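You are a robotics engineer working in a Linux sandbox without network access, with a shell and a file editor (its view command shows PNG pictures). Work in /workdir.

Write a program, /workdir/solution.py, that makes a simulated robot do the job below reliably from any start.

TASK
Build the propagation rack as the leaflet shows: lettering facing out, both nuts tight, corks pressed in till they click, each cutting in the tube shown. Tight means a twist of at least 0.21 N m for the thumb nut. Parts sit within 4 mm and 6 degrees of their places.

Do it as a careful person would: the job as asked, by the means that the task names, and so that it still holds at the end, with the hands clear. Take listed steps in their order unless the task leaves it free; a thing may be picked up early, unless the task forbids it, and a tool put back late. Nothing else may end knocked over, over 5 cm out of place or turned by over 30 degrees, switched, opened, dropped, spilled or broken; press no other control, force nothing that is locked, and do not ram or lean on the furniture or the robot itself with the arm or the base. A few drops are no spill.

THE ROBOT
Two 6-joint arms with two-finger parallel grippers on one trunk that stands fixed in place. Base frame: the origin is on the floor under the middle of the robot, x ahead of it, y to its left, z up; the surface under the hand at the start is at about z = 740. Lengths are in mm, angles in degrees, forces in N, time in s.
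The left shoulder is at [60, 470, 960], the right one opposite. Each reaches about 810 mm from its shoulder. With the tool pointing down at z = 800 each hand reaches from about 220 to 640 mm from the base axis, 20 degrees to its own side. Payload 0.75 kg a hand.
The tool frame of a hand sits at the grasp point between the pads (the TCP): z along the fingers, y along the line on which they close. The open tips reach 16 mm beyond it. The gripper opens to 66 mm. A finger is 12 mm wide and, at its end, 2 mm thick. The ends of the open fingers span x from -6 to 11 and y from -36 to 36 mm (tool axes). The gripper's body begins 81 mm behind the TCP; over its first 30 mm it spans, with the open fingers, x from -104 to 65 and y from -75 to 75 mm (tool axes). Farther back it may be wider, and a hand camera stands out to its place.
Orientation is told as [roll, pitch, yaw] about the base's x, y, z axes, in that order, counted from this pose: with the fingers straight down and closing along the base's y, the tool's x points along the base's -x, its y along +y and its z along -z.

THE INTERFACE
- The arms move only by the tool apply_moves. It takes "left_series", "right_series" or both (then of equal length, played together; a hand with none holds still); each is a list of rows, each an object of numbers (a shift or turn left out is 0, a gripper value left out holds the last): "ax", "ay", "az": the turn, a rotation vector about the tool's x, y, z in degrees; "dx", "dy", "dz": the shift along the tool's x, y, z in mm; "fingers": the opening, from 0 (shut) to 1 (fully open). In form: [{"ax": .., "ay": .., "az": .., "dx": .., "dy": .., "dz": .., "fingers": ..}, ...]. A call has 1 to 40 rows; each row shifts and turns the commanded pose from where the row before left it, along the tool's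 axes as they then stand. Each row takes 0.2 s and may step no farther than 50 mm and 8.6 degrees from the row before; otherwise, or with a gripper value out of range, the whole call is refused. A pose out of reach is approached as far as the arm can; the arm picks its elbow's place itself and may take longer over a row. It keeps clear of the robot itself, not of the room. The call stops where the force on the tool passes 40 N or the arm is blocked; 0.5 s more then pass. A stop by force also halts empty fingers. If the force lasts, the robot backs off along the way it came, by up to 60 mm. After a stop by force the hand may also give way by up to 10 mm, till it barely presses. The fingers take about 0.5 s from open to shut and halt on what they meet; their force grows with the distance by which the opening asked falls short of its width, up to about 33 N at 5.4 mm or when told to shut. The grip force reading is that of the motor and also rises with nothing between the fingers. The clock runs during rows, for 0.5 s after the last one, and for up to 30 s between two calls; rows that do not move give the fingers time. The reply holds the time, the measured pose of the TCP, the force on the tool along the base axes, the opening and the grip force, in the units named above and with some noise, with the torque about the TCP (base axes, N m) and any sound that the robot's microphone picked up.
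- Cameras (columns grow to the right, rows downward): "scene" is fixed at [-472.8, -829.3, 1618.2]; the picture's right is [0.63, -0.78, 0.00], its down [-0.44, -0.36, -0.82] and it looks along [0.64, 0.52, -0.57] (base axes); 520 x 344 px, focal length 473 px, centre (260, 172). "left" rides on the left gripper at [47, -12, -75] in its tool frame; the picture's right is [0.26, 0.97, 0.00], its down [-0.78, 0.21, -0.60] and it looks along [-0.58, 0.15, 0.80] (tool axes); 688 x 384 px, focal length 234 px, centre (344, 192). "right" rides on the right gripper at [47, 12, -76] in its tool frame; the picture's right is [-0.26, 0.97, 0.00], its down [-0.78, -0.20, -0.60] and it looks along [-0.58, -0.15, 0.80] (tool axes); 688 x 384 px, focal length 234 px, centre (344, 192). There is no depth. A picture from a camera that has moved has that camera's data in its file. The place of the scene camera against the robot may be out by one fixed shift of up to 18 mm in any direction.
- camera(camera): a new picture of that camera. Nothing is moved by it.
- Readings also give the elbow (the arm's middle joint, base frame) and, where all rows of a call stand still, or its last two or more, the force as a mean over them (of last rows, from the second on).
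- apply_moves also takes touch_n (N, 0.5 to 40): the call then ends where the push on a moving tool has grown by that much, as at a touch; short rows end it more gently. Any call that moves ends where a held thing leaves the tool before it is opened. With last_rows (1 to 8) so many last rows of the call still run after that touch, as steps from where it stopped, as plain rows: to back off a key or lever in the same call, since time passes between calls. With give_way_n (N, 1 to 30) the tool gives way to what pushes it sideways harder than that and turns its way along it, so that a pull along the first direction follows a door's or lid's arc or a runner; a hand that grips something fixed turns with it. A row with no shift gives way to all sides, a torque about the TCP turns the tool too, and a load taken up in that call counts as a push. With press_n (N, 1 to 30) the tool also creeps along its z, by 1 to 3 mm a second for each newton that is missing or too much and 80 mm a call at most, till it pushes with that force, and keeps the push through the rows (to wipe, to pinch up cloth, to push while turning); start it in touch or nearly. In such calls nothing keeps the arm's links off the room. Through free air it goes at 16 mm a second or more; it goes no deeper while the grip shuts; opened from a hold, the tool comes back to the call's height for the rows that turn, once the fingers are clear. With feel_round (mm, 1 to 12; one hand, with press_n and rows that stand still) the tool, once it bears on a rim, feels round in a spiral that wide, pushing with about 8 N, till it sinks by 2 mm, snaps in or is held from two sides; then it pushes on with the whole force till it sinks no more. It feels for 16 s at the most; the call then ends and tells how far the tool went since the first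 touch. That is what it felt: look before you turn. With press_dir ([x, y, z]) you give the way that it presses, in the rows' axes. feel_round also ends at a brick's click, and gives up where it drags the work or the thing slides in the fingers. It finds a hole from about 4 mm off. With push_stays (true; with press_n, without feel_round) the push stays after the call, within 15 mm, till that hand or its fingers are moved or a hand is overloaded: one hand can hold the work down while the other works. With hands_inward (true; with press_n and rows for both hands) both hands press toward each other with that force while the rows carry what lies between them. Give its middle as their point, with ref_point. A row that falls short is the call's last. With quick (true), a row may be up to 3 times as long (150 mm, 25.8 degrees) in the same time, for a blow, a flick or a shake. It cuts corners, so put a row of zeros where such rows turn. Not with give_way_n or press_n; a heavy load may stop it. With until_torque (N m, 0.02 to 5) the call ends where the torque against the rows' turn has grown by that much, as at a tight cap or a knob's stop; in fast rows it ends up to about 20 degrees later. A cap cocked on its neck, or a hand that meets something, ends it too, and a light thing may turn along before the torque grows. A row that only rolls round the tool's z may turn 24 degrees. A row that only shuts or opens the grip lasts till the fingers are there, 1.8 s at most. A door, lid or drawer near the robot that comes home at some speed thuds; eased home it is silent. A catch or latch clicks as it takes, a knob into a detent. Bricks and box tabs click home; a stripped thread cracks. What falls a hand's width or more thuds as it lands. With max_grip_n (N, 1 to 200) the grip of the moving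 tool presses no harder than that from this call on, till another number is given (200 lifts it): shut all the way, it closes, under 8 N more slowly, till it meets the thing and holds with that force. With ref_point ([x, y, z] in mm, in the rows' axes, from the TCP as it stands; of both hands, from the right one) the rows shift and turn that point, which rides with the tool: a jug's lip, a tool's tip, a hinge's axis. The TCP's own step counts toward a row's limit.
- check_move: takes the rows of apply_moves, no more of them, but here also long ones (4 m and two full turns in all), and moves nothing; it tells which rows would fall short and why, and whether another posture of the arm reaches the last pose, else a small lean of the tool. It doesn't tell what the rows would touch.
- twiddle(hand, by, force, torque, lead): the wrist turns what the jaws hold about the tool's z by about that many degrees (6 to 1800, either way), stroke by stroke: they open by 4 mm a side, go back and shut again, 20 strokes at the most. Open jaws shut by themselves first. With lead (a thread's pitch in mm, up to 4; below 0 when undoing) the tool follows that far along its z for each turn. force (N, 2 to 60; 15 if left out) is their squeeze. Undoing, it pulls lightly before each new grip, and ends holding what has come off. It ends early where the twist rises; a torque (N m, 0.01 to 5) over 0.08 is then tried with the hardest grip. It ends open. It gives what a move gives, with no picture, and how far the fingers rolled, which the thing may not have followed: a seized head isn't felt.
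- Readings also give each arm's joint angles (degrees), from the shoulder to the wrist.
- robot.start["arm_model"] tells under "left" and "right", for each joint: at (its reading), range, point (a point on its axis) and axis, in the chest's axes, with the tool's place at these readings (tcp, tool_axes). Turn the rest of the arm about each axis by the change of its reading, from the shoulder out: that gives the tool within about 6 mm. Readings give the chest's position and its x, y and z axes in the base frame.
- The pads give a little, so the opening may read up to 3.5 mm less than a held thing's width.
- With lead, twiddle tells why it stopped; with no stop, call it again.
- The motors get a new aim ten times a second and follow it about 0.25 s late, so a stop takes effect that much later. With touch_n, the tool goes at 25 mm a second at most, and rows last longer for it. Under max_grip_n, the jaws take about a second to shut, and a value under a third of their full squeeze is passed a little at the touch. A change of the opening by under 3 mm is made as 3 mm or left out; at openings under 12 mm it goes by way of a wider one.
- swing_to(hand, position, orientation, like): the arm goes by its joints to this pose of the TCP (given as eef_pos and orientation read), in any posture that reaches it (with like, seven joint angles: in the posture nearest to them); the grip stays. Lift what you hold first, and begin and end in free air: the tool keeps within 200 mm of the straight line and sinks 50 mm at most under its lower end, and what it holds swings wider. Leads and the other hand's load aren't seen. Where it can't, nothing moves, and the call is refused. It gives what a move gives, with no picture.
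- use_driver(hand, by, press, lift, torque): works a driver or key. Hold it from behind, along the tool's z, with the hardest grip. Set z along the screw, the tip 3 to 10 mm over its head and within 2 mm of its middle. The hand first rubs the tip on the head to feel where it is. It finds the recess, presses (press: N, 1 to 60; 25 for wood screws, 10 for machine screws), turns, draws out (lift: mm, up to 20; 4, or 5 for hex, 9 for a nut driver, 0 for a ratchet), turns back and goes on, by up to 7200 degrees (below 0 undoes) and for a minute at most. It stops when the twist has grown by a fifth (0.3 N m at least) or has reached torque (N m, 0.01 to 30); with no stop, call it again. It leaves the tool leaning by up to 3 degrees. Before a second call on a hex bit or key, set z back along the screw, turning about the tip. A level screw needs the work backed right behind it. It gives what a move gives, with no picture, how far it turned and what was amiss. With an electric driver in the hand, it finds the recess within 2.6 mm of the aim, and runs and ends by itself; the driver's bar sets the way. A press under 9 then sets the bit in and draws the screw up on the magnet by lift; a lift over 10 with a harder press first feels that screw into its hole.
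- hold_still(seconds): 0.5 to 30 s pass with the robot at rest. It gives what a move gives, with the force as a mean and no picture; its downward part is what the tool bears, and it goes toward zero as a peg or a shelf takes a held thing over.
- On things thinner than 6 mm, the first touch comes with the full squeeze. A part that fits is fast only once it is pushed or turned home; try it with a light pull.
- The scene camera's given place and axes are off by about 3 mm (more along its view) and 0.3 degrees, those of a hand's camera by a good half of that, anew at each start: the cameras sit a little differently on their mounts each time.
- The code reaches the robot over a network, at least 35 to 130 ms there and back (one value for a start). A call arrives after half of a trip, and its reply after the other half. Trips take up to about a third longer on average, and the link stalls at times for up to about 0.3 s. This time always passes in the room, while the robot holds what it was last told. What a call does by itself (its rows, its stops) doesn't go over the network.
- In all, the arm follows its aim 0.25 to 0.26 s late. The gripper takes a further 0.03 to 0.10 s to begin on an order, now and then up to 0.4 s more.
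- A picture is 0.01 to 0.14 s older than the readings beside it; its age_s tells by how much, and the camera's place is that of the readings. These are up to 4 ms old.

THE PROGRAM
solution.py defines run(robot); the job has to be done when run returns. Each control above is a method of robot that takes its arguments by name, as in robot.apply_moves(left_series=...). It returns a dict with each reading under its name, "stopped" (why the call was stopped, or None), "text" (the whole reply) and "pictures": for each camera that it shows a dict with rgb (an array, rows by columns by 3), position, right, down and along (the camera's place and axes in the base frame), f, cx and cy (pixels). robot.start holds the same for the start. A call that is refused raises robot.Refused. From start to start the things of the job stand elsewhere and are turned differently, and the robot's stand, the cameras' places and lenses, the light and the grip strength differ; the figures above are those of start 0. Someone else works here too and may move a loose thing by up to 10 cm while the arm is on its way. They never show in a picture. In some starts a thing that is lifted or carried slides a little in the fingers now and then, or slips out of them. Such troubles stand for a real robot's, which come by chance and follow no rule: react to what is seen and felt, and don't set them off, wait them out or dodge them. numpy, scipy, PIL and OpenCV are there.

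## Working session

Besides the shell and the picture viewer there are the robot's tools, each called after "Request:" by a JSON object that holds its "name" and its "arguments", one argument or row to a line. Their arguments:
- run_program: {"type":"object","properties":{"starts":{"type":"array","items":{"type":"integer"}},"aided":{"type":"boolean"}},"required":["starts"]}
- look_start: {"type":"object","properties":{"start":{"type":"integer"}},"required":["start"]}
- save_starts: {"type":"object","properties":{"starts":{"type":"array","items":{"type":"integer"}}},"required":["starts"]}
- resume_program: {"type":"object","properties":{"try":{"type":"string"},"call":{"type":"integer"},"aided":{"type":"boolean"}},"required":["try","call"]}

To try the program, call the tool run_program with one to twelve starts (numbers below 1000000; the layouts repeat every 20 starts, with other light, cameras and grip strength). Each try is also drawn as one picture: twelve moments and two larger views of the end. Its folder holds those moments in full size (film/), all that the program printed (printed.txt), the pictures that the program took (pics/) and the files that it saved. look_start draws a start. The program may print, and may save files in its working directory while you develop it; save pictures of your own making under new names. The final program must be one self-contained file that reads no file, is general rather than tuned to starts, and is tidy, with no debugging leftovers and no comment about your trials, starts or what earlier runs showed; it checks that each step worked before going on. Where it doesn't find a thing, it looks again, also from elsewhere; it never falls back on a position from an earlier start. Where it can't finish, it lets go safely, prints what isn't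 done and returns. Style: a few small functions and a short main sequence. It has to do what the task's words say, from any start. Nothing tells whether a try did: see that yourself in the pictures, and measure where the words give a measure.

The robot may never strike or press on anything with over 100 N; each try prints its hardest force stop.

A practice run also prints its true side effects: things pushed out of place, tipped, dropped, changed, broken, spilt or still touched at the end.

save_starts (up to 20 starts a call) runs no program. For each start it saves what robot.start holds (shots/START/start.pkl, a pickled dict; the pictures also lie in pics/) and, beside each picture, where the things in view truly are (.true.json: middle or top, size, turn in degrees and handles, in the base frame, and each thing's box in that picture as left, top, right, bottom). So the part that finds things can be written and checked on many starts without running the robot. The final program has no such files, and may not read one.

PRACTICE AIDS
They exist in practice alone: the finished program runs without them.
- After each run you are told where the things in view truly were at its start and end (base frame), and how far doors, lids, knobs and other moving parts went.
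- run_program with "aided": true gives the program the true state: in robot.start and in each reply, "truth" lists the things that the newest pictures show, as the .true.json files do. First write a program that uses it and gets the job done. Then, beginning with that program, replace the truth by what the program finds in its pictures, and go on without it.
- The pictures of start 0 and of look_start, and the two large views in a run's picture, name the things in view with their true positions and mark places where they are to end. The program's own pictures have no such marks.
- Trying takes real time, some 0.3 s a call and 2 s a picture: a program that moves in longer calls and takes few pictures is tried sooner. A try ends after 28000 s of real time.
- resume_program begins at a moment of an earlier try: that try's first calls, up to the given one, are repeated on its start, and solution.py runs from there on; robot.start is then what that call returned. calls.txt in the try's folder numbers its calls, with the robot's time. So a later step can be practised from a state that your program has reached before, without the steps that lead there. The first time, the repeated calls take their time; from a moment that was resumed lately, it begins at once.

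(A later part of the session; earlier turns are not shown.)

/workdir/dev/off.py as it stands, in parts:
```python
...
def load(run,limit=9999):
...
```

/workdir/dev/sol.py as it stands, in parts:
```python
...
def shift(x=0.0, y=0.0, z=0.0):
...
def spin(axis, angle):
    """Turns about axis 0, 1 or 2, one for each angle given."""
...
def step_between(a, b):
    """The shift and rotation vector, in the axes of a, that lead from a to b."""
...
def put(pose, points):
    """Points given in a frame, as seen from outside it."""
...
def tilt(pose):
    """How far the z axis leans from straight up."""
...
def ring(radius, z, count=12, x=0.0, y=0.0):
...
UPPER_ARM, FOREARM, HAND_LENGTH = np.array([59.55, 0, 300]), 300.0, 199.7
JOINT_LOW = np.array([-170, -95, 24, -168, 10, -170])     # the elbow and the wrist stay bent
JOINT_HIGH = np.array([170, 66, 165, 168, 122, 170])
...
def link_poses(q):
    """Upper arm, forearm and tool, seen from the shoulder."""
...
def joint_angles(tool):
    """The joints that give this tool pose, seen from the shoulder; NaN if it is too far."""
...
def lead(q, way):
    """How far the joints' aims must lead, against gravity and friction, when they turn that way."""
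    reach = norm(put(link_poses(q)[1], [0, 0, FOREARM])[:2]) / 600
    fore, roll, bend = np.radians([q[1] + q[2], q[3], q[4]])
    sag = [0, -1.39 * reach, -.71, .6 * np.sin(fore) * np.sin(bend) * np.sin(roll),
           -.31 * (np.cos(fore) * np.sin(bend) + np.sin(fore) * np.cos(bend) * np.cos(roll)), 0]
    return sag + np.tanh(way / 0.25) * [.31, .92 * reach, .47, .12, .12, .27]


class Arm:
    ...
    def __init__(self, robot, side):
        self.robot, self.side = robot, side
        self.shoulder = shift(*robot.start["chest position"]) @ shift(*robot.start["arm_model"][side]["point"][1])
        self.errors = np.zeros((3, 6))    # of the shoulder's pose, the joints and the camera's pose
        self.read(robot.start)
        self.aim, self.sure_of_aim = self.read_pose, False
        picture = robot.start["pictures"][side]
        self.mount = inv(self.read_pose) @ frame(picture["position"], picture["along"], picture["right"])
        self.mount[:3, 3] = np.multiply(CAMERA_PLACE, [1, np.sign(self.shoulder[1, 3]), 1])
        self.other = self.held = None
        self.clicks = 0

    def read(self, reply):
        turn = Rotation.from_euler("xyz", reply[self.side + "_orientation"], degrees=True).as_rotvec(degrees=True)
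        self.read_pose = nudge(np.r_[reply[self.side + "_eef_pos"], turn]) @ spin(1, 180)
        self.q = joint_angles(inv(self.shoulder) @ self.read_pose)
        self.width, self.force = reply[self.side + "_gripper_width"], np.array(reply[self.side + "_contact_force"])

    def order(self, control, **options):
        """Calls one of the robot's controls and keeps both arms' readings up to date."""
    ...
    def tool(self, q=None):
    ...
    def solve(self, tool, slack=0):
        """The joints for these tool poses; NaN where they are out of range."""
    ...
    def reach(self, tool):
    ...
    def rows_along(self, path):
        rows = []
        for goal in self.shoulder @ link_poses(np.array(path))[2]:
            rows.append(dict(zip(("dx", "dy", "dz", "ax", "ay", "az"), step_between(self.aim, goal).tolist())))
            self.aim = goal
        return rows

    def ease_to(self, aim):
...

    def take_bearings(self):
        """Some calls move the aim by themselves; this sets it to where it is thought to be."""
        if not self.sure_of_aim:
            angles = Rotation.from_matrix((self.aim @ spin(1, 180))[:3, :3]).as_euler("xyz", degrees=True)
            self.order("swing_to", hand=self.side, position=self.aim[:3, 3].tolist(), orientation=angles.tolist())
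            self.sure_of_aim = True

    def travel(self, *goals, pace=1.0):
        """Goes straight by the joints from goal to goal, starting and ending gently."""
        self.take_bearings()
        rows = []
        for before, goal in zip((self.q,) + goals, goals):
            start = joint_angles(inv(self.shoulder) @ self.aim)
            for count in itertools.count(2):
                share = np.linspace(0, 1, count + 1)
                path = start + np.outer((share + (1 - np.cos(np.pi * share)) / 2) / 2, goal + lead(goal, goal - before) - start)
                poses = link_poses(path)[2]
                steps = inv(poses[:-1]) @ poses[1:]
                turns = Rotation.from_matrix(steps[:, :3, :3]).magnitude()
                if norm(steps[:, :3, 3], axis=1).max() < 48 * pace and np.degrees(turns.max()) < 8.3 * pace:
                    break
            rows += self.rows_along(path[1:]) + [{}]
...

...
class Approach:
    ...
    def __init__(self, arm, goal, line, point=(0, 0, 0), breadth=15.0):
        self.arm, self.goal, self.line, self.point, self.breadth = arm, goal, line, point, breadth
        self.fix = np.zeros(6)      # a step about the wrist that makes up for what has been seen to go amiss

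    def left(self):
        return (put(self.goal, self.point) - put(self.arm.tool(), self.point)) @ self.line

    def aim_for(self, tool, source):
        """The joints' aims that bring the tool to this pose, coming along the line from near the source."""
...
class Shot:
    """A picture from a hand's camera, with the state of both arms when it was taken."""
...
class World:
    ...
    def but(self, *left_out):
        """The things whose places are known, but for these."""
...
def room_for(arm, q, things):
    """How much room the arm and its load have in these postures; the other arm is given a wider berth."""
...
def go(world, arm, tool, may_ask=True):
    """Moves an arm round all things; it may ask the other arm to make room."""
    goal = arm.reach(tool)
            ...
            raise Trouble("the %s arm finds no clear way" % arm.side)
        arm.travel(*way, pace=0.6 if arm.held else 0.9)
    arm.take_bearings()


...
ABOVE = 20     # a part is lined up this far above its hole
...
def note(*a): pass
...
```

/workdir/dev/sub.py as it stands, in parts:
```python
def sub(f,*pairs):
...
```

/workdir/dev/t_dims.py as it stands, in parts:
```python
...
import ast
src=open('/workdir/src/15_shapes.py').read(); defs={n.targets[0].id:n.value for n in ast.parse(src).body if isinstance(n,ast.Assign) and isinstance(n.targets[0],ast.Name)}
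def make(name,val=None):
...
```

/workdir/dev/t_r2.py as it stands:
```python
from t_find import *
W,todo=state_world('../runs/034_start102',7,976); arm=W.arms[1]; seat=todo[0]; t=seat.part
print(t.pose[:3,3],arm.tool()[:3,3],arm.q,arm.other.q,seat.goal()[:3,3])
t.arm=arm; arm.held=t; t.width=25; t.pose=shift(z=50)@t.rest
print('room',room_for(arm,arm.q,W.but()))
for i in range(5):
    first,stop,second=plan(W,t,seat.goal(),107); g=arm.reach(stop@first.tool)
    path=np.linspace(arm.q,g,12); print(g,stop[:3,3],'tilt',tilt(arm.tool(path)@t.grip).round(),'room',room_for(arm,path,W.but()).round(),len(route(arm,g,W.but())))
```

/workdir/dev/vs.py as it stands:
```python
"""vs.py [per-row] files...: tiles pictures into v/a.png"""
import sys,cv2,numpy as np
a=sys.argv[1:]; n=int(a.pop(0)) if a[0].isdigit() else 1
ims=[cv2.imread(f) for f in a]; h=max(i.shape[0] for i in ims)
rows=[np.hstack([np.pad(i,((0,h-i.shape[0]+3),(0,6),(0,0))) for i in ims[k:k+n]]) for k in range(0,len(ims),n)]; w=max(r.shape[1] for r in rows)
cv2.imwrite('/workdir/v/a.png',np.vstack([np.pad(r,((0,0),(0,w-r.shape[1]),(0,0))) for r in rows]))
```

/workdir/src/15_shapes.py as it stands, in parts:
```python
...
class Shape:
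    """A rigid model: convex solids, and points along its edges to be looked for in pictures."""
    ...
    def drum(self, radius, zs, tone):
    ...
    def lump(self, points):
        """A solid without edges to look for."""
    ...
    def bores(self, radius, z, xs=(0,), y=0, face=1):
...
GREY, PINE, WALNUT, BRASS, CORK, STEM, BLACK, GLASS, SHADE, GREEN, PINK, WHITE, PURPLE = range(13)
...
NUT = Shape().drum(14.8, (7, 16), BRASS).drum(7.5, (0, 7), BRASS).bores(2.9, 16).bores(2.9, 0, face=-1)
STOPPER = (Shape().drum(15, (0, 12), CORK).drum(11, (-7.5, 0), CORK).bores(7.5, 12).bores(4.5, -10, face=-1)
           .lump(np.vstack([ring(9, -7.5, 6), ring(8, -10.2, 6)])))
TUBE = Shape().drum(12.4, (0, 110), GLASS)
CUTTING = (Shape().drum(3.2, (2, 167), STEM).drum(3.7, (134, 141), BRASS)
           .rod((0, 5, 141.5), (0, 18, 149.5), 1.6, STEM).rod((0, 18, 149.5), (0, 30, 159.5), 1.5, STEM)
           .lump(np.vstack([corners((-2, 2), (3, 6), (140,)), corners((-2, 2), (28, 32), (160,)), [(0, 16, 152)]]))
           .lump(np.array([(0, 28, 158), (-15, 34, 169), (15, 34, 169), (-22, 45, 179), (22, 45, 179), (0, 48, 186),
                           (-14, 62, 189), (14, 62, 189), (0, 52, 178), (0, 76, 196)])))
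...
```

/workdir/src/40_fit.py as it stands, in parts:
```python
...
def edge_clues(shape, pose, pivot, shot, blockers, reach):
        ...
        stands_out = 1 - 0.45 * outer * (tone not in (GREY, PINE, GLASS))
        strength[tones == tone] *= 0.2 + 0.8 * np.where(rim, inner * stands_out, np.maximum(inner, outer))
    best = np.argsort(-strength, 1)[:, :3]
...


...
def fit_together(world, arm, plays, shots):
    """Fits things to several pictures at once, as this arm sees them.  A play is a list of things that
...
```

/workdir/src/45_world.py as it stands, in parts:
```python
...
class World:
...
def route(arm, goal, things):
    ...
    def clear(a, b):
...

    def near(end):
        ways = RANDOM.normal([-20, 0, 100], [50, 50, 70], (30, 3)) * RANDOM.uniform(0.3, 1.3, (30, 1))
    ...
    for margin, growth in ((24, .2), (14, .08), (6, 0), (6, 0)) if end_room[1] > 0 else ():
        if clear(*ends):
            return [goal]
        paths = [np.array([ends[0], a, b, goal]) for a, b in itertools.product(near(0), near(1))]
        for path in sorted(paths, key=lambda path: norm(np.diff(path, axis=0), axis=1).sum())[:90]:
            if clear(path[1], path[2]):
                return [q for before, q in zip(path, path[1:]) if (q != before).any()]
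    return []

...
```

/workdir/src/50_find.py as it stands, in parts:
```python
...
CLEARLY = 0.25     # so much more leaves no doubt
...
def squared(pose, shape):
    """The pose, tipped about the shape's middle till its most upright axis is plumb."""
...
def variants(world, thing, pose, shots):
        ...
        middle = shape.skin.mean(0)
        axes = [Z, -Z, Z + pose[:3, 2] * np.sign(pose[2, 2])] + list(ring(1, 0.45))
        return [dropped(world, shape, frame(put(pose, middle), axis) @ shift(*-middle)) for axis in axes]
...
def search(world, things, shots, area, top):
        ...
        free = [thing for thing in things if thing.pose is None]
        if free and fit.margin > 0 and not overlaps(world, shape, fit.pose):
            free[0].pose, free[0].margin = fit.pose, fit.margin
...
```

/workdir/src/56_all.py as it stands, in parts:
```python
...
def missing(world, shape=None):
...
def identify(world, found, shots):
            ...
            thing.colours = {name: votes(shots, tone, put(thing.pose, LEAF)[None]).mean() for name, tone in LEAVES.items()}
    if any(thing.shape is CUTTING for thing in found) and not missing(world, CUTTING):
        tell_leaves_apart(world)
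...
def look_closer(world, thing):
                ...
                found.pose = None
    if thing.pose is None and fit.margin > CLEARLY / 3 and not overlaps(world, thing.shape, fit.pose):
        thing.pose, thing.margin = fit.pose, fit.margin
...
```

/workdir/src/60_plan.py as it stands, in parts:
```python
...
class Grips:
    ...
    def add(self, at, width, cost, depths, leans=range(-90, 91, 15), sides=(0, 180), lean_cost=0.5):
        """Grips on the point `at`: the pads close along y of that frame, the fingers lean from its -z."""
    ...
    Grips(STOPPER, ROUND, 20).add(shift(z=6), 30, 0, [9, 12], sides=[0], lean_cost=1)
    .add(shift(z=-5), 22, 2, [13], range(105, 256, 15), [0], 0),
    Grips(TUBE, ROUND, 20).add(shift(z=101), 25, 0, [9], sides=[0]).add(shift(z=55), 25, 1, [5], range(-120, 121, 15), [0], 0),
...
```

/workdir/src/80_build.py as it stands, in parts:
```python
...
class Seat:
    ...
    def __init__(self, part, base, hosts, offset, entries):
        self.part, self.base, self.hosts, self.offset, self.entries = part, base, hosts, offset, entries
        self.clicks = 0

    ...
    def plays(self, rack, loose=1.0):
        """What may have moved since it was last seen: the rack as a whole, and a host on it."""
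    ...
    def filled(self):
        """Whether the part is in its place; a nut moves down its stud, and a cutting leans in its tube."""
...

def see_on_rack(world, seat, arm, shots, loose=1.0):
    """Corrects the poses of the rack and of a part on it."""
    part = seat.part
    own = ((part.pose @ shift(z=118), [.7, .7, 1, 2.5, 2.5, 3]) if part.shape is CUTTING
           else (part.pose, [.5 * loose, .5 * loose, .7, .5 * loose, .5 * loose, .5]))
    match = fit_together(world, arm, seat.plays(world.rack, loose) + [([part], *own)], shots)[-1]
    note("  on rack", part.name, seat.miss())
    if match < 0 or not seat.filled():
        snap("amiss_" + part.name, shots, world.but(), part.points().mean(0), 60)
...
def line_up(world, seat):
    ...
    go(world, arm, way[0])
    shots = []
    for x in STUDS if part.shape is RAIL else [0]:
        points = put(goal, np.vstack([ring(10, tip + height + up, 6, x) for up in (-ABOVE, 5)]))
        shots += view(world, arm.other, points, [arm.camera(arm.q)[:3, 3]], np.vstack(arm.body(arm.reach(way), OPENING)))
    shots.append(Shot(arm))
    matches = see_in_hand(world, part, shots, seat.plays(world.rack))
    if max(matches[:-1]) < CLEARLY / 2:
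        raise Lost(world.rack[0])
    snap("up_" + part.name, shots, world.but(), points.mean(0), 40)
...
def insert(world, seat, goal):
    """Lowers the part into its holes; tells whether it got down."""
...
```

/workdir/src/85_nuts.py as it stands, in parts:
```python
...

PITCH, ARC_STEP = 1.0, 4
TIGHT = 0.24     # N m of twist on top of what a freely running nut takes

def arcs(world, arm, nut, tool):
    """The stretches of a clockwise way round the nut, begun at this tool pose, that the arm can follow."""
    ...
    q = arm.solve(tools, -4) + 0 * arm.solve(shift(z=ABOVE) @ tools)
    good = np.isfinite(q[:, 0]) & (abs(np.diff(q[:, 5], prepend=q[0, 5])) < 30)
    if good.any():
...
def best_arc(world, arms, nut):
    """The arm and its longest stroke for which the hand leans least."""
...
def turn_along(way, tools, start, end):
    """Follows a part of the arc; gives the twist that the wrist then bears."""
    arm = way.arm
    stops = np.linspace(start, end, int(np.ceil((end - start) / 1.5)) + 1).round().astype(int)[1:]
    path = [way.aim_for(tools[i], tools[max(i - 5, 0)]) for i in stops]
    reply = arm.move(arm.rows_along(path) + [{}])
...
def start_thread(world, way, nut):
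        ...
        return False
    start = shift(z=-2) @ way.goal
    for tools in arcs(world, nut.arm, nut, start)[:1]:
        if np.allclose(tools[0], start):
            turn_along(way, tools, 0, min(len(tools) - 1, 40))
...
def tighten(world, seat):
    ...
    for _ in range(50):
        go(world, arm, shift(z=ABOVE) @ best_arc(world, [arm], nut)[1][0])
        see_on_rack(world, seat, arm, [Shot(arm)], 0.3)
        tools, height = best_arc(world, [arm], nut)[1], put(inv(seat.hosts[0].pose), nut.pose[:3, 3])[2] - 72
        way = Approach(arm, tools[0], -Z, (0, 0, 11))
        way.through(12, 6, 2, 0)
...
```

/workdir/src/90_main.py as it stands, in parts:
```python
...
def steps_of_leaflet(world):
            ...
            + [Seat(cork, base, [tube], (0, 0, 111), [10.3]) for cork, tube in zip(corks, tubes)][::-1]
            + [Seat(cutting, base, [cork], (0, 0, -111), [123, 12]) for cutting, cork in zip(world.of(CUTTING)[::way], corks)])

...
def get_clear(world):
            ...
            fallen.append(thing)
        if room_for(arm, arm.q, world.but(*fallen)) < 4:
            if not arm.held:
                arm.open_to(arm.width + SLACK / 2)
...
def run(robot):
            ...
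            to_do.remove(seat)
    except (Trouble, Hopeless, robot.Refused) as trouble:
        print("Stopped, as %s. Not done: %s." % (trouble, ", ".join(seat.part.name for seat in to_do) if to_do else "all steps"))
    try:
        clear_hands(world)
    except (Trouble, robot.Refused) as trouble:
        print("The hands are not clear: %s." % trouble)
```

```bash
cd /workdir; grep -a -A200 "^STEP thumb nut state 6" runs/034_start114/out.txt | grep -av "^     \|together" | cut -c1-110 | awk '/stop/{printf "%s|", $0; next}{print}' | sed 's/  */ /g' | cut -c1-700 | head -24; echo; grep -a -A140 "^STEP rail" runs/034_start109/out.txt | grep -av "^     \|together" | cut -c1-110 | awk '/stop/{printf "%s|", $0; next}{print}' | sed 's/  */ /g' | cut -c1-1300 | head -12; python3 dev/vs.py 1 runs/034_start109/snap/*stuck_rail* $(ls runs/034_start109/snap/*up_rail*)
```

```text
STEP thumb nut state 6 call 475 t 875
 plan thumb nut 6.91 3.81
take thumb nut left lean 0.29 width 30.0
 stop 32 [-2.1 -4.2 -1.6] -0.18| stop 20 [-0.57 -1.86 0.7 ] 0.2| stop 10 [-1.65 -0.05 -1.28] -0.0| stop 4 [-0.22 -0.33 0.93] -0.01| stop 0 [-0.21 -0.22 -0.56] -0.01| shut [-0.69 0.09 0.67 -0.51 -0.54 0.08] 29.1
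 slid? [-2.07 0.33 2.22 0.04 1.56 -0. ] 0.63
 stop 16 [-1.98 -2.47 -0.66] 0.03| stop 8 [-0.49 -2.06 1.93] 0.22| stop 3 [-0.34 1.42 -0.98] -0.08| stop -2 [-0.55 1.92 0.92] -0.08| down [-1.93 -1.21 -1.04 -0.19 0.7 0.08]
 plan thumb nut 2.21 inf
take thumb nut right lean 10.69 width 30.0
 stop 32 [0.12 1.14 1.31] 0.02| stop 20 [ 0.92 0.51 -0.22] 0.12| stop 10 [ 1.57 -0.26 -0.2 ] 0.02| stop 4 [ 0.19 -0.68 0.69] -0.08| stop 0 [-0.31 1.28 -0.4 ] 0.3| shut [-0.76 0.25 0.64 -0.37 -0.01 0.11] 28.3
 stop 23 [ -3.99 -0.43 -15.58] -0.28| stop 17 [ -3.92 -0.64 -11.8 ] -0.21| stop 12 [-3.01 -0.61 -6.52] -0.2| stop 9 [-0.9 -0.44 -3.65] 0.24| stop 6.5 [-0.83 -0.76 -0.34] 0.24| stop 2.16 [1.94 1.12 4.13] 0.24| stop 1.66 [1.64 0.93 3.64] 0.24| stop 1.16 [1.15 0.26 4.15] 0.24| stop 0.66 [-0.31 -0.57 2.27] 0.13| stop -1.07 [-0.12 -0.57 4.1 ] 0.23| stop -1.57 [-0.43 -0.69 6.31] -0.27| stop -2.07 [0.79 0.09 5.07] -0.77| stop -2.57 [0.32 0.6 5.57] -1.67| worked 3.0 4
TROUBLE thumb nut the thumb nut does not go in
 plan thumb nut 0.24 inf
 stop 23 [-0.68 -0.57 -5.31] -0.02| stop 17 [-0.27 -0.21 -0.13] -0.04| stop 12 [-0.44 0.45 -0.14] 0.01| stop 9 [-0.31 0.77 1.05] 0.01| stop 6.5 [ 0.19 0.15 -0.05] 0.03| stop 2.45 [0.08 0.45 0.3 ] 0.02| stop -1.25 [-0. 0.18 1.09] 0.02| worked -0.16 0
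 turn 23 0.17 28.3 [-1.69 0.92 1.71]
 on rack thumb nut [ 0.43 1.52 -0.7 -0.04 0.35 -1.56]
 on rack thumb nut [ 0.37 1.24 -1.34 0.18 0.33 -1.6 ]
 stop 12 [ 1.23 -2.65 4.48] -0.04| stop 6 [ 2.8 -1.18 5.85] -0.06| stop 2 [-1.29 -1.77 -3.19] -0.06| stop 0 [-0.86 -1.44 -2.2 ] -0.06|stroke 328 lean 0.0 height 4.64 29.1
 turn 20 0.15 29.1 [ 0.42 -0.47 -2.44]
 turn 40 0.13 29.1 [ 1.61 -1.44 -2.85]
 turn 60 0.14 29.1 [ 0.91 -2.33 -3.13]
 turn 80 0.14 29.1 [ 1.89 -1.51 -3.04]
 turn 81 0.16 29.1 [ 1.55 -1.64 -2.54]
 on rack thumb nut [ 0.45 1.14 -2.16 0.19 0.39 -1.6 ]
 stop 12 [-0.42 -1.39 -0.91] -0.04| stop 6 [-0.12 -1.08 -4.81] -0.05| stop 2 [-0.22 -1.17 -1.31] -0.05| stop 0 [-0.84 0.4 2.57] -0.05|stroke 328 lean 0.0 height 3.83 28.9

STEP rail state 4 call 279 t 533
 plan rail 2.52 inf
take rail right lean 20.14 width 44.0
 stop 32 [-0.57 0.41 -0.88] -0.14| stop 20 [-0.54 2.01 0.35] -0.32| stop 10 [-0.07 0.11 0.42] -0.12| stop 4 [-0.37 -0.28 -0.15] -0.02| stop 0 [ 0.03 -0.08 -0.01] -0.02| shut [-1.45 -0.52 -0.41 0.25 0.27 -0.02] 43.2
 stop 41 [ -2.18 -1.19 -17.34] 0.19| stop 35 [ -2.85 -2.61 -12.25] 0.08| stop 30 [-0.43 -0.79 -4.87] 0.12| stop 27 [-0.4 -0.9 -1.68] 0.05| stop 24.5 [-0.3 -0.6 1.12] 0.05| stop 21.62 [0.76 0.72 4.29] -0.14| stop 21.12 [0.66 0.72 4.69] -0.14| stop 20.62 [1.22 0.59 4.98] -0.07| stop 20.12 [1.21 0.39 5.38] -0.17| stop 19.62 [-1.08 0.07 5.62] -0.24| stop 19.12 [-1.07 0.17 6.22] -0.24| stop 18.62 [0.94 1.79 6.39] 0.01| stop 18.12 [-0.62 0.51 5.01] -0.1| stop 19.13 [-0.92 0.32 3.9 ] -0.1| stop 18.63 [-1.48 -0.03 4.41] -0.13| stop 18.13 [-1.46 0. 5.11] -0.13| stop 17.63 [1.48 0.05 5.14] 0.21| stop 17.13 [1.34 0.06 5.55] 0.18| stop 16.63 [-1.82 -0.45 5.6 ] 0.13| stop 16.13 [0.51 1.39 6.88] 0.28| stop 15.63 [-0.8 0.34 6.8 ] 0.21| stop 15.13 [-0.91 0.31 7.2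 ] 0.11| stop 14.63 [-1.42 0.01 5.8 ] 0.01| stop 16.43 [ 0.51 -2.47 3.13] -0.33| stop 15.93 [ 0.64 -2.48 3.82] -0.3| stop 15.43 [1.02 0.41 5.55] -0.14| stop 14.93 [1.03 0.51 5.95] -0.14| stop 14.43 [-0.09 0.96 6.48] -0.08| stop 13.93 [0.05 1.15 6.87] -0.04| stop 13.43 [-1.26 0.29 7.09] -0.12| stop 12.93 [-1.49 0.1 7.7 ] -0.15| stop 12.43 [1.36 1.02 8.64] 0.46| stop 11.93 [1.13 1.13 9.04] 0.53| stop 11.43 [-0.49 1.41 6.28] 0.87| stop 13.71 [-0.9 0.76 6.91] 0.69| stop 13.21 [0.32 1.08 7.89] 0.69| stop 12.71 [-0.19 0.72 8.09] 0.32| stop 12.
TROUBLE rail the rail does not go in
 plan rail 0.2 inf
 stop 41 [-0.88 -3.76 -4.98] 0.08| stop 35 [-0.25 -2.06 -3.08] 0.19| stop 30 [ 0.97 -0.48 -0.1 ] 0.36| stop 27 [ 0.81 1.18 -0.27] 0.15| stop 24.5 [0.06 0.76 0.34] 0.03| stop 20.84 [-0.66 0.23 -0.1 ] -0.06| stop 16.74 [-0.26 0.71 0.09] 0.05| stop 12.84 [0.23 0.9 1.1 ] 0.05| stop 9.93 [-0.38 0.4 0.31] -0.03| stop 6.24 [-0.55 -0.63 0.89] -0.14| stop 3.13 [-0.55 -0.34 0.4 ] -0.03| stop -0.47 [ 0.19 -0.14 1.49] 0.01| stop -2.98 [ 0.19 -0.14 3.8 ] 0.01| stop -3.48 [0.53 0.62 4.4 ] 0.11| worked 0.92 2
 on rack rail [-0.21 -0.08 0.01 0.23 -0.02 -0.28]
STEP thumb nut state 5 call 417 t 755
 plan thumb nut 2.17 inf
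take thumb nut left lean 10.07 width 30.0
```

View /workdir/v/a.png

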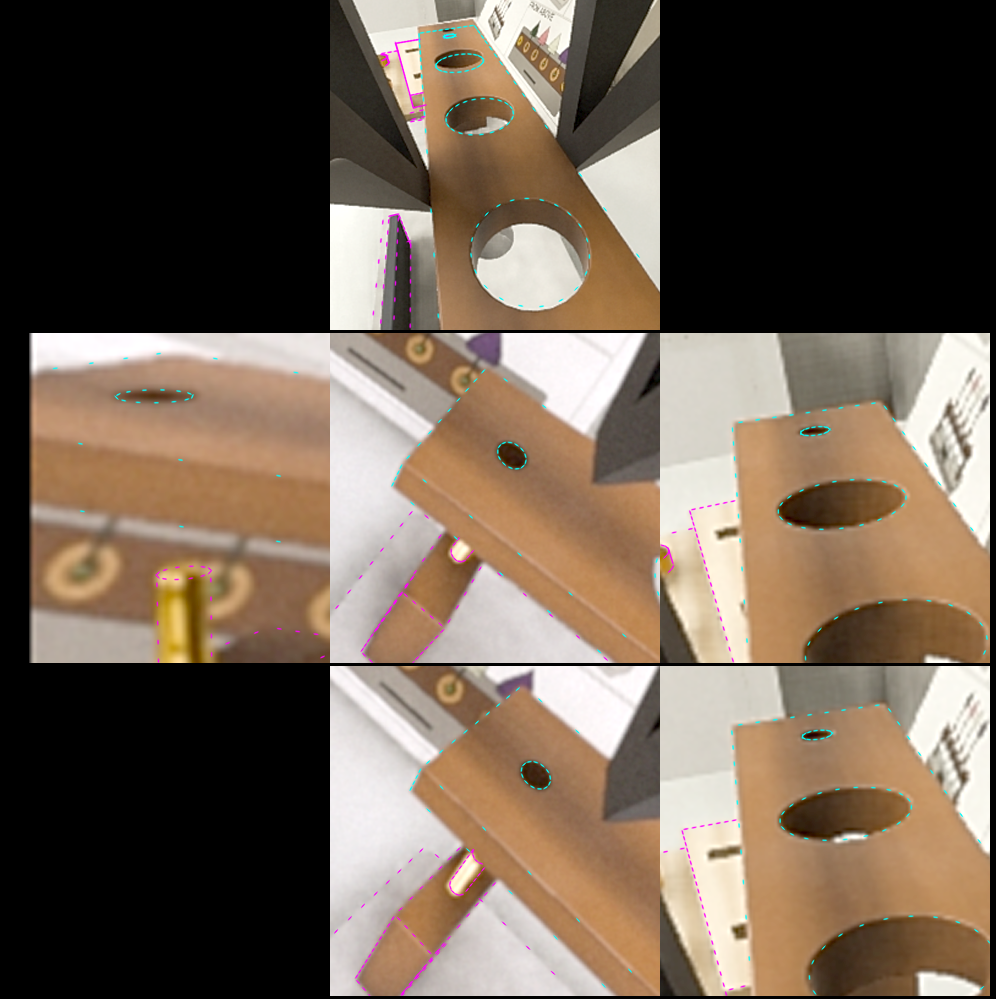

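```bash
cd /workdir/dev; export OMP_NUM_THREADS=1 OPENBLAS_NUM_THREADS=1; python3 - <<'E'
from off import *
D=pickle.load(open('/tmp/J.pkl','rb'))
for run,side,a_,b_ in [('034_start109','right',292,312),('034_start114','right',520,537),('034_start116','left',293,304)]:
  d=D[run][side]; d=d[(d[:,0]>a_)&(d[:,0]<b_)]; print(run)
  for r in d:
    a,q0,q=r[10:16],r[16:22],r[22:28]; sag=lead(q,np.zeros(6))
    print(int(r[0]),'t%.0f n%2d'%(r[1],r[2]),'aim',a[1:3]-sag[1:3],'q',q[1:3],'lag',(a-q-sag)[1:3],'z %.1f'%(960+link_poses(q)[2][2,3]),'aimz %.1f'%(960+link_poses(a-sag)[2][2,3]))
E
```

```text
034_start109
293 t562 n 4 aim [46.33 80.85] q [45.61 81.31] lag [ 0.72 -0.46] z 759.5 aimz 754.9
294 t563 n 3 aim [46.34 80.85] q [45.75 80.77] lag [0.59 0.07] z 760.4 aimz 754.8
295 t566 n11 aim [39.42 79.94] q [40.72 79.92] lag [-1.3   0.02] z 807.2 aimz 820.2
296 t570 n16 aim [49.41 48.05] q [48.57 49.12] lag [ 0.85 -1.07] z 885.9 aimz 882.9
297 t577 n 0 aim [49.42 48.05] q [49.23 47.7 ] lag [0.19 0.35] z 886.6 aimz 882.9
298 t578 n 0 aim [49.42 48.05] q [49.27 47.61] lag [0.15 0.44] z 886.7 aimz 882.9
300 t583 n 0 aim [49.42 48.05] q [49.37 47.36] lag [0.05 0.69] z 887.0 aimz 882.9
301 t584 n 0 aim [49.42 48.05] q [49.4  47.33] lag [0.02 0.72] z 886.9 aimz 882.9
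303 t586 n 0 aim [49.42 48.05] q [49.42 47.29] lag [0.   0.76] z 886.9 aimz 882.9
305 t588 n 6 aim [48.86 50.32] q [49.39 50.44] lag [-0.54 -0.12] z 869.7 aimz 875.6
306 t590 n 4 aim [48.75 50.04] q [49.37 50.57] lag [-0.63 -0.52] z 868.8 aimz 878.3
307 t591 n 4 aim [48.72 49.97] q [49.4  50.17] lag [-0.68 -0.2 ] z 871.2 aimz 879.5
308 t592 n 4 aim [48.75 50.05] q [49.34 50.25] lag [-0.59 -0.2 ] z 871.4 aimz 878.9
309 t594 n 4 aim [48.83 50.26] q [49.4  50.07] lag [-0.57  0.19] z 871.7 aimz 877.1
310 t595 n 4 aim [49.   50.65] q [49.33 50.25] lag [-0.34  0.4 ] z 872.0 aimz 873.6
311 t597 n 4 aim [49.02 50.7 ] q [49.32 50.3 ] lag [-0.3  0.4] z 871.9 aimz 873.1
034_start114
522 t978 n 6 aim [45.57 54.46] q [46.08 54.38] lag [-0.51  0.08] z 873.8 aimz 878.6
523 t979 n 4 aim [45.5  54.29] q [46.06 54.86] lag [-0.56 -0.57] z 871.6 aimz 880.4
524 t980 n 4 aim [45.47 54.21] q [45.96 55.03] lag [-0.49 -0.82] z 871.9 aimz 881.4
525 t982 n 4 aim [45.47 54.21] q [45.87 55.29] lag [-0.4  -1.08] z 871.8 aimz 881.6
526 t983 n 4 aim [45.5 54.3] q [45.89 55.09] lag [-0.38 -0.79] z 872.6 aimz 881.0
527 t985 n 5 aim [45.7  54.78] q [45.89 55.15] lag [-0.2  -0.37] z 872.8 aimz 876.7
528 t986 n 4 aim [45.71 54.83] q [45.85 55.43] lag [-0.13 -0.6 ] z 871.8 aimz 876.2
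529 t987 n 4 aim [45.73 54.86] q [45.93 55.24] lag [-0.2  -0.38] z 871.8 aimz 875.6
530 t989 n 4 aim [45.75 54.91] q [45.81 55.91] lag [-0.06 -1.  ] z 869.4 aimz 875.2
531 t990 n 4 aim [45.83 55.1 ] q [45.84 55.82] lag [-0.01 -0.72] z 869.5 aimz 873.4
532 t992 n 4 aim [45.86 55.15] q [45.76 55.64] lag [ 0.1  -0.49] z 871.2 aimz 872.9
533 t993 n 4 aim [45.88 55.21] q [45.84 55.87] lag [ 0.04 -0.66] z 869.5 aimz 872.4
534 t994 n 5 aim [45.9  55.26] q [45.81 55.92] lag [ 0.09 -0.67] z 869.5 aimz 871.9
535 t996 n 0 aim [45.9  55.26] q [45.79 55.95] lag [ 0.11 -0.7 ] z 869.5 aimz 871.9
034_start116
294 t534 n 3 aim [41.02 90.3 ] q [40.16 89.89] lag [0.86 0.41] z 772.4 aimz 764.4
295 t537 n11 aim [33.61 88.89] q [34.24 89.2 ] lag [-0.63 -0.31] z 824.3 aimz 830.4
296 t545 n35 aim [51.79 43.02] q [51.23 43.25] lag [ 0.56 -0.23] z 896.5 aimz 891.9
297 t550 n 0 aim [51.79 43.02] q [51.29 43.12] lag [ 0.5  -0.11] z 896.7 aimz 891.9
298 t551 n 0 aim [51.79 43.02] q [51.36 42.92] lag [0.43 0.1 ] z 897.1 aimz 891.9
300 t552 n 0 aim [51.79 43.02] q [51.38 42.88] lag [0.41 0.14] z 897.1 aimz 891.9
302 t554 n 5 aim [51.45 44.4 ] q [51.67 44.42] lag [-0.22 -0.02] z 884.2 aimz 886.4
303 t556 n 4 aim [51.43 44.35] q [51.47 44.03] lag [-0.04  0.32] z 888.3 aimz 887.2
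```

```bash
cd /workdir/dev; export OMP_NUM_THREADS=1 OPENBLAS_NUM_THREADS=1; python3 - <<'E'
from off import *
D=pickle.load(open('/tmp/J.pkl','rb'))
al=np.vstack([d[(d[:,0]<300)&(d[:,2]>0)] for r in D.values() for d in r.values() if len(d)])
al=al[al[:,24]>55]
a,q0,q=al[:,10:16],al[:,16:22],al[:,22:28]; dq=q-q0; sag=np.array([lead(x,np.zeros(6)) for x in q]); r=-sag[:,1]/1.39
for j in range(6):
    out=[]
    for lo,hi in [(-99,-5),(-5,-1),(-1,-.3),(.3,1),(1,5),(5,99)]:
        m=(dq[:,j]>lo)&(dq[:,j]<hi); y=((a-q-sag)[:,j]/(r if j==1 else 1))[m]
        out.append('%5.2f±%.2f(%d)'%(np.median(y),1.48*np.median(abs(y-np.median(y))),m.sum()) if m.sum()>4 else '-')
    print(j,*out)
m=(dq[:,1]>.3)&(dq[:,1]<5)
for lo in (.4,.6,.7,.8,.9):
    k=m&(r>lo)&(r<lo+.1+(lo<.5)*.1); print(lo,k.sum(),np.median((a-q)[k,1]),end=' | '); k=(dq[:,1]<-1)&(r>lo)&(r<lo+.1+(lo<.5)*.1); print(k.sum(),np.median((a-q)[k,1]))
E
```

```text
0 -0.23±0.19(317) -0.25±0.11(34) -0.26±0.13(48)  0.28±0.16(42)  0.27±0.18(37)  0.22±0.17(340)
1 -0.90±0.54(356) -1.03±0.37(96) -1.01±0.30(24)  0.71±0.23(299)  0.76±0.25(203)  0.79±0.29(261)
2 -0.15±0.40(260) -0.03±0.36(104) -0.04±0.29(104)  0.53±0.45(140)  0.58±0.35(77)  0.64±0.31(350)
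3 -0.09±0.16(300) -0.05±0.16(56) -0.04±0.25(112) -0.02±0.19(122)  0.08±0.21(54)  0.07±0.20(289)
4 -0.09±0.27(298) -0.09±0.26(213) -0.13±0.30(365) -0.08±0.35(44)  0.02±0.27(36)  0.03±0.23(374)
5 -0.32±0.27(227) -0.21±0.33(42) -0.20±0.25(89)  0.11±0.29(99)  0.10±0.29(63)  0.24±0.24(251)
0.4 75 -0.31641132671123273 | 41 -1.0779468707099191
0.6 48 -0.4454052292645425 | 52 -1.5978179591824753
0.7 127 -0.4841362163068652 | 139 -1.8166868355893548
0.8 193 -0.569046835064384 | 106 -1.9524400403064135
0.9 59 -0.7117873341375613 | 11 -2.2083055194436483
```

```bash
cd /workdir/dev; cat sub.py; cat > /tmp/e1.py <<'E'
from sub import sub
sub('20_arm.py',
'JOINT_LOW = np.array([-170, -95, 24, -168, 10, -170])','JOINT_LOW = np.array([-170, -95, 30, -168, 10, -170])',
'[0, -1.39 * reach, -.71, ','[0, -1.51 * reach, -.47, ',
'[.31, .92 * reach, .47, .12, .12, .27]','[.26, .87 * reach, .32, .08, .08, .2]',
'''        self.q = joint_angles(inv(self.shoulder) @ self.read_pose)
''','''        self.q, self.posture = joint_angles(inv(self.shoulder) @ self.read_pose), reply[self.side + "_joint angles"]
''',
'''    def take_bearings(self):
        """Some calls move the aim by themselves; this sets it to where it is thought to be."""
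        if not self.sure_of_aim:
            angles = Rotation.from_matrix((self.aim @ spin(1, 180))[:3, :3]).as_euler("xyz", degrees=True)
            self.order("swing_to", hand=self.side, position=self.aim[:3, 3].tolist(), orientation=angles.tolist())
            self.sure_of_aim = True

''','''    def settle(self, goal):
        """Makes a small move with an aim that is given outright, since rows let the aim drift."""
        aim = goal + lead(goal, goal - self.q)
        pose = self.shoulder @ link_poses(aim)[2]
        angles = Rotation.from_matrix((pose @ spin(1, 180))[:3, :3]).as_euler("xyz", degrees=True)
        try:
            reply = self.order("swing_to", hand=self.side, position=pose[:3, 3].tolist(), orientation=angles.tolist(),
                               like=list(self.posture))
        except self.robot.Refused:
            return self.ease_to(aim)
        self.aim = self.read_pose if reply["stopped"] else pose

''',
'self.aim, self.sure_of_aim = self.read_pose, False\n        picture','self.aim = self.read_pose\n        picture',
'self.aim, self.sure_of_aim = self.read_pose, False\n                break','self.aim = self.read_pose\n                break',
'''        self.take_bearings()
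        rows = []''','''        rows = []''',
'''        self.take_bearings()
        step =''','''        step =''',
'''that makes up for what has been seen to go amiss
''','''that makes up for what has been seen to go amiss
        arm.settle(arm.reach(shift(*-self.left() * line) @ goal))
        note("    settled", self.left(), step_between(shift(*-self.left() * line) @ goal, arm.tool()))
''')
sub('45_world.py','''else 0.9)
    arm.take_bearings()
''','''else 0.9)
''')
E
grep -n "sure_of_aim\|take_bearings" ../src/*.py *.py | grep -v "^sol.py\|^x_\|^t_"
```

```text
def sub(f,*pairs):
    p='/workdir/src/'+f; s=open(p).read()
    for a,b in zip(pairs[::2],pairs[1::2]):
        assert a in s,(f,a); s=s.replace(a,b)
    open(p,'w').write(s)
../src/20_arm.py:50:        self.aim, self.sure_of_aim = self.read_pose, False
../src/20_arm.py:115:                self.aim, self.sure_of_aim = self.read_pose, False
../src/20_arm.py:125:    def take_bearings(self):
../src/20_arm.py:127:        if not self.sure_of_aim:
../src/20_arm.py:130:            self.sure_of_aim = True
../src/20_arm.py:134:        self.take_bearings()
../src/20_arm.py:151:        self.take_bearings()
../src/45_world.py:90:    arm.take_bearings()
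off.py:95:    for a,v in zip(W.arms,S['arms']): a.errors,a.cast,a.mount,a.aim,a.sure_of_aim,a.shoulder=v; a.read(r)
rec.py:53:        arms=[(a.errors,a.cast,a.mount,a.aim,a.sure_of_aim,a.shoulder) for a in W.arms]),open('state_%s.pkl'%tag,'wb'))
rec.py:62:    for a,v in zip(W.arms,S['arms']): a.errors,a.cast,a.mount,a.aim,a.sure_of_aim,a.shoulder=v; a.read(robot.start)
```

```bash
cd /workdir/dev; export OMP_NUM_THREADS=1 OPENBLAS_NUM_THREADS=1; cat >> /tmp/e1.py <<'E'
sub('55_survey.py','''    shots = []
    for arm, side''','''    shots = []
    for arm in world.arms:
        arm.settle(arm.q)
    for arm, side''')
sub('85_nuts.py',
'''PITCH, ARC_STEP = 1.0, 4
''','''PITCH, ARC_STEP, LEAST_BEND = 1.0, 4, 42     # a straighter elbow cannot hold its height well enough
''',
'good = np.isfinite(q[:, 0]) & (abs(','good = (q[:, 2] > LEAST_BEND) & (abs(',
'''    """Follows a part of the arc; gives the twist that the wrist then bears."""
    arm = way.arm
''','''    """Follows a part of the arc, bearing down so that the loose upright stays in its socket; gives the twist."""
    arm, down = way.arm, shift(z=-4 - tilt(tools[0] @ spin(0, 180)) / 4)
''',
'way.aim_for(tools[i], tools[max(i - 5, 0)])','way.aim_for(down @ tools[i], down @ tools[max(i - 5, 0)])',
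'see_on_rack(world, seat, arm, [Shot(arm)], 0.3)','see_on_rack(world, seat, arm, [Shot(arm)], True)')
sub('80_build.py',
'''def see_on_rack(world, seat, arm, shots, loose=1.0):
    """Corrects the poses of the rack and of a part on it."""
    part = seat.part
''','''def see_on_rack(world, seat, arm, shots, fast=False):
    """Corrects the poses of the rack and of a part on it; a part that is fast to the rack need not show itself."""
    part, loose = seat.part, 0.3 if fast else 1
''',
'''    match = fit_together(world, arm, seat.plays(world.rack, loose) + [([part], *own)], shots)[-1]
''','''    matches = fit_together(world, arm, seat.plays(world.rack, loose) + [([part], *own)], shots)
''',
'if match < 0 or not seat.filled():','if (max(matches) if fast else matches[-1]) < 0 or not seat.filled():',
'''    if max(matches[:-1]) < CLEARLY / 2:
''','''    if max(matches[:-1]) < CLEARLY / 2 - 0.08 * seat.doubts:
        seat.doubts += 1
''',
'self.clicks = 0','self.clicks = self.doubts = 0')
sub('90_main.py','(0, 0, -111), [123, 12])','(0, 0, -106), [118, 7])')
sub('40_fit.py',
'''        strength[tones == tone] *= 0.2 + 0.8 * np.where(''','''        least = {BRASS: 0.45, CORK: 0.3}.get(tone, 0.2)     # brass may glare white
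        strength[tones == tone] *= least + (1 - least) * np.where(''')
sub('15_shapes.py',
'''STOPPER = (Shape().drum(15, (0, 12), CORK).drum(11, (-7.5, 0), CORK).bores(7.5, 12).bores(4.5, -10, face=-1)
           .lump(np.vstack([ring(9, -7.5, 6), ring(8, -10.2, 6)])))''',
'''STOPPER = Shape().drum(14.9, (0.3, 12), CORK).drum(9.2, (-10, 0.3), CORK).bores(7.3, 12).bores(4, -10, face=-1)''')
sub('50_find.py','+ list(ring(1, 0.45))','+ list(ring(1, 0.45)) + list(ring(1, 0))')
sub('56_all.py',
'''    if any(thing.shape is CUTTING for thing in found) and not missing(world, CUTTING):''',
'''    if any(thing.shape is CUTTING and thing not in world.rack for thing in found) and not missing(world, CUTTING):''',
'fit.margin > CLEARLY / 3 and not overlaps','fit.margin > 0 and not overlaps')
sub('45_world.py',
'''    def near(end):''','''    def legs(a, b):
        """The postures that lead from a to b, if they are clear; a tube is set upright half way."""
        stops = [a, b]
        if arm.held and arm.held.shape is TUBE and abs(b - a).max() > 25:
            stops.insert(1, arm.solve(squared(arm.tool((a + b) / 2) @ arm.held.grip, TUBE) @ inv(arm.held.grip)))
        return stops if np.isfinite(stops).all() and all(map(clear, stops, stops[1:])) else []

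    def near(end):''',
'''        if clear(*ends):
            return [goal]
''','''        if way := legs(*ends):
            return way[1:]
''',
'''            if clear(path[1], path[2]):
                return [q for before, q in zip(path, path[1:]) if (q != before).any()]
''','''            if way := legs(path[1], path[2]):
                return [q for before, q in zip([ends[0], *way], [*way, goal]) if (q != before).any()]
''')
E
PYTHONPATH=. python3 /tmp/e1.py; sed -i 's/a.aim,a.sure_of_aim,a.shoulder) for/a.aim,True,a.shoulder) for/' rec.py; cd ..; python3 dev/build.py -; cd dev; python3 t_r2.py | cut -c1-40,150-; (python3 t_plan.py 0 1 2 3 4 5 6 7 8 9 > /tmp/p1.txt &  python3 t_plan.py 10 11 12 13 14 15 16 17 18 19 > /tmp/p2.txt; wait); cat /tmp/p1.txt /tmp/p2.txt
```

```text
2058 lines
[ 418.7  -214.95  748.67] [ 416.48 -210.08.63 751.57]
room 8.973760854658739
[45.73 38.18 76.62 65.58 63.91 75.31] [3 17. 11. 13. 23. 30.] 4
[39.65 34.38 91.57 65.25 70.   59.5 ] [3  7.  5. 11. 21. 27.] 4
[42.12 32.21 92.54 65.51 69.37 61.17] [2 19. 11. 16. 28. 30.] 3
[ 44.71  23.72 107.83  83.89  46.81  59.9.  4.  8. 25. 30. 30. 30.] 4
[43.79 33.74 86.12 67.72 62.77 69.71] [3 12. 14. 22. 30. 30.] 4
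0 19 arc:r120/12
1 19 arc:r112/0 green:r^l7
2 15 arc:l112/20 green:r7
3 20 uprig:l_l8 arc:r116/12
4 19 uprig:l_l7 arc:r152/12 pink :r^l6 purpl:r^l6
5 20 arc:r156/12 cork:r7
6 19 arc:r108/12 white:r^l6
7 19
8 20 pink :r^l6 white:r^l6 purpl:r^l6
9 19 uprig2:l^r5 arc:r124/0 green:r^l6
10 19
11 18 plate:l^r6 arc:l128/12 purpl:r^l6 green2:r^l5
12 18 white:r^l6
13 20 uprig:l^r6 arc:r116/12 white:r^l7
14 19 arc:r124/12 cork:l6 (skip) (skip) (skip) green:r^l8
15 19 uprig2:l^r5 arc:l144/12 arc:r188/0
16 18 arc:l88/28
17 18 uprig:l_l7 arc:r136/12 green:r^l5
18 19
19 21 uprig:l^r6 arc:r172/12 arc:r116/0 cork:l^r7
```

```bash
cd /workdir/dev; export OMP_NUM_THREADS=1 OPENBLAS_NUM_THREADS=1; PYTHONPATH=. python3 - <<'E'
from sub import sub
sub('60_plan.py','.add(shift(z=-5), 22, 2,','.add(shift(z=-5), 19, 2,')
E
cd ..; python3 dev/build.py -; cd dev; tail -5 t_find.py | cut -c1-200; cp -r ../runs/008_start0/found.pkl /tmp/f0.pkl; (python3 t_find.py 0 1 2 3 4 5 6 7 8 9 > /tmp/p1.txt &  python3 t_find.py 10 11 12 13 14 15 16 17 18 19 > /tmp/p2.txt; wait); cat /tmp/p1.txt /tmp/p2.txt | cut -c1-130
```

```text
2058 lines
            if (used and mg<.15 and name!='tube') or (not used and mg>0 and th.shape not in LIES_FLAT and th.shape is not CUTTING): print('  ','weak ' if used else 'false',name,p.round(0),'tilt',round
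        elif a[0]=='leaves':
            i,j=linear_sum_assignment(-a[1]); M=a[1][:,j]; (np.diag(M).min()<.4) and print('   leaves',np.diag(M),(M-2*np.diag(np.diag(M))).max(1))
        
    pickle.dump([(t.name,t.pose) for t in W.things],open(survey(s)+'/found.pkl','wb'))
START 0 cpu 12 missing []
START 1 cpu 20 missing []
START 2 cpu 11 missing []
START 3 cpu 10 missing []
START 4 cpu 13 missing []
   OFF tube [ 402. -224.  807.] d 4.5 tilt 2 0
   OFF tube [ 395. -279.  805.] d 3.1 tilt 1 0
   OFF tube [ 379. -389.  807.] d 3.1 tilt 1 0
   OFF cork [369. 231. 754.] d 215.7 tilt 57 0
   leaves [0.86 0.31 0.96 0.78] [0.03 0.01 0.09 0.66]
START 5 cpu 9 missing []
   OFF cork [364. 127. 755.] d 211.0 tilt 90 0
START 6 cpu 9 missing []
START 7 cpu 7 missing []
START 8 cpu 10 missing []
   OFF tube [ 304. -495.  804.] d 3.6 tilt 2 0
   OFF white cutting [ 468. -543.  767.] d 10.3 tilt 90 90
START 9 cpu 11 missing []
START 10 cpu 9 missing []
START 11 cpu 11 missing []
   OFF cork [440. 135. 754.] d 147.3 tilt 64 0
START 12 cpu 10 missing []
START 13 cpu 16 missing []
START 14 cpu 10 missing []
START 15 cpu 9 missing []
START 16 cpu 9 missing []
START 17 cpu 11 missing []
   OFF upright [637. 466. 748.] d 6.7 tilt 90 90
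   OFF cork [442. 437. 760.] d 6.8 tilt 0 0
   OFF cork [441. 382. 761.] d 5.6 tilt 0 0
START 18 cpu 9 missing []
START 19 cpu 11 missing []
   OFF cork [264.  83. 751.] d 195.6 tilt 180 0
```

```bash
cd /workdir/dev; PYTHONPATH=. python3 - <<'E'
from sub import sub
sub('85_nuts.py',
'''    start = shift(z=-2) @ way.goal
    for tools in arcs(world, nut.arm, nut, start)[:1]:
        if np.allclose(tools[0], start):''','''    for tools in arcs(world, nut.arm, nut, way.goal)[:1]:
        if np.allclose(tools[0], way.goal):''',
'''        go(world, arm, shift(z=ABOVE) @ best_arc(world, [arm], nut)[1][0])
''','''        tools, expected = best_arc(world, [arm], nut)[1], nut.pose[:3, 3]
        go(world, arm, shift(z=ABOVE) @ tools[0])
''',
'''        tools, height = best_arc(world, [arm], nut)[1], put(inv(seat.hosts[0].pose), nut.pose[:3, 3])[2] - 72
''','''        tools, height = shift(*nut.pose[:3, 3] - expected) @ tools, put(inv(seat.hosts[0].pose), nut.pose[:3, 3])[2] - 72
''')
sub('90_main.py',
'''        if room_for(arm, arm.q, world.but(*fallen)) < 4:
''','''        if room_for(arm, arm.q, world.but(*fallen)) < (15 if arm.held else 4):
''',
'''    except (Trouble, Hopeless, robot.Refused) as trouble:
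''','''    except Exception as trouble:
        note(traceback.format_exc())
''',
'''    except (Trouble, robot.Refused) as trouble:
        print("The hands''','''    except Exception as trouble:
        note(traceback.format_exc())
        print("The hands''')
E
cd ..; python3 dev/build.py -
```

```text
2060 lines
```

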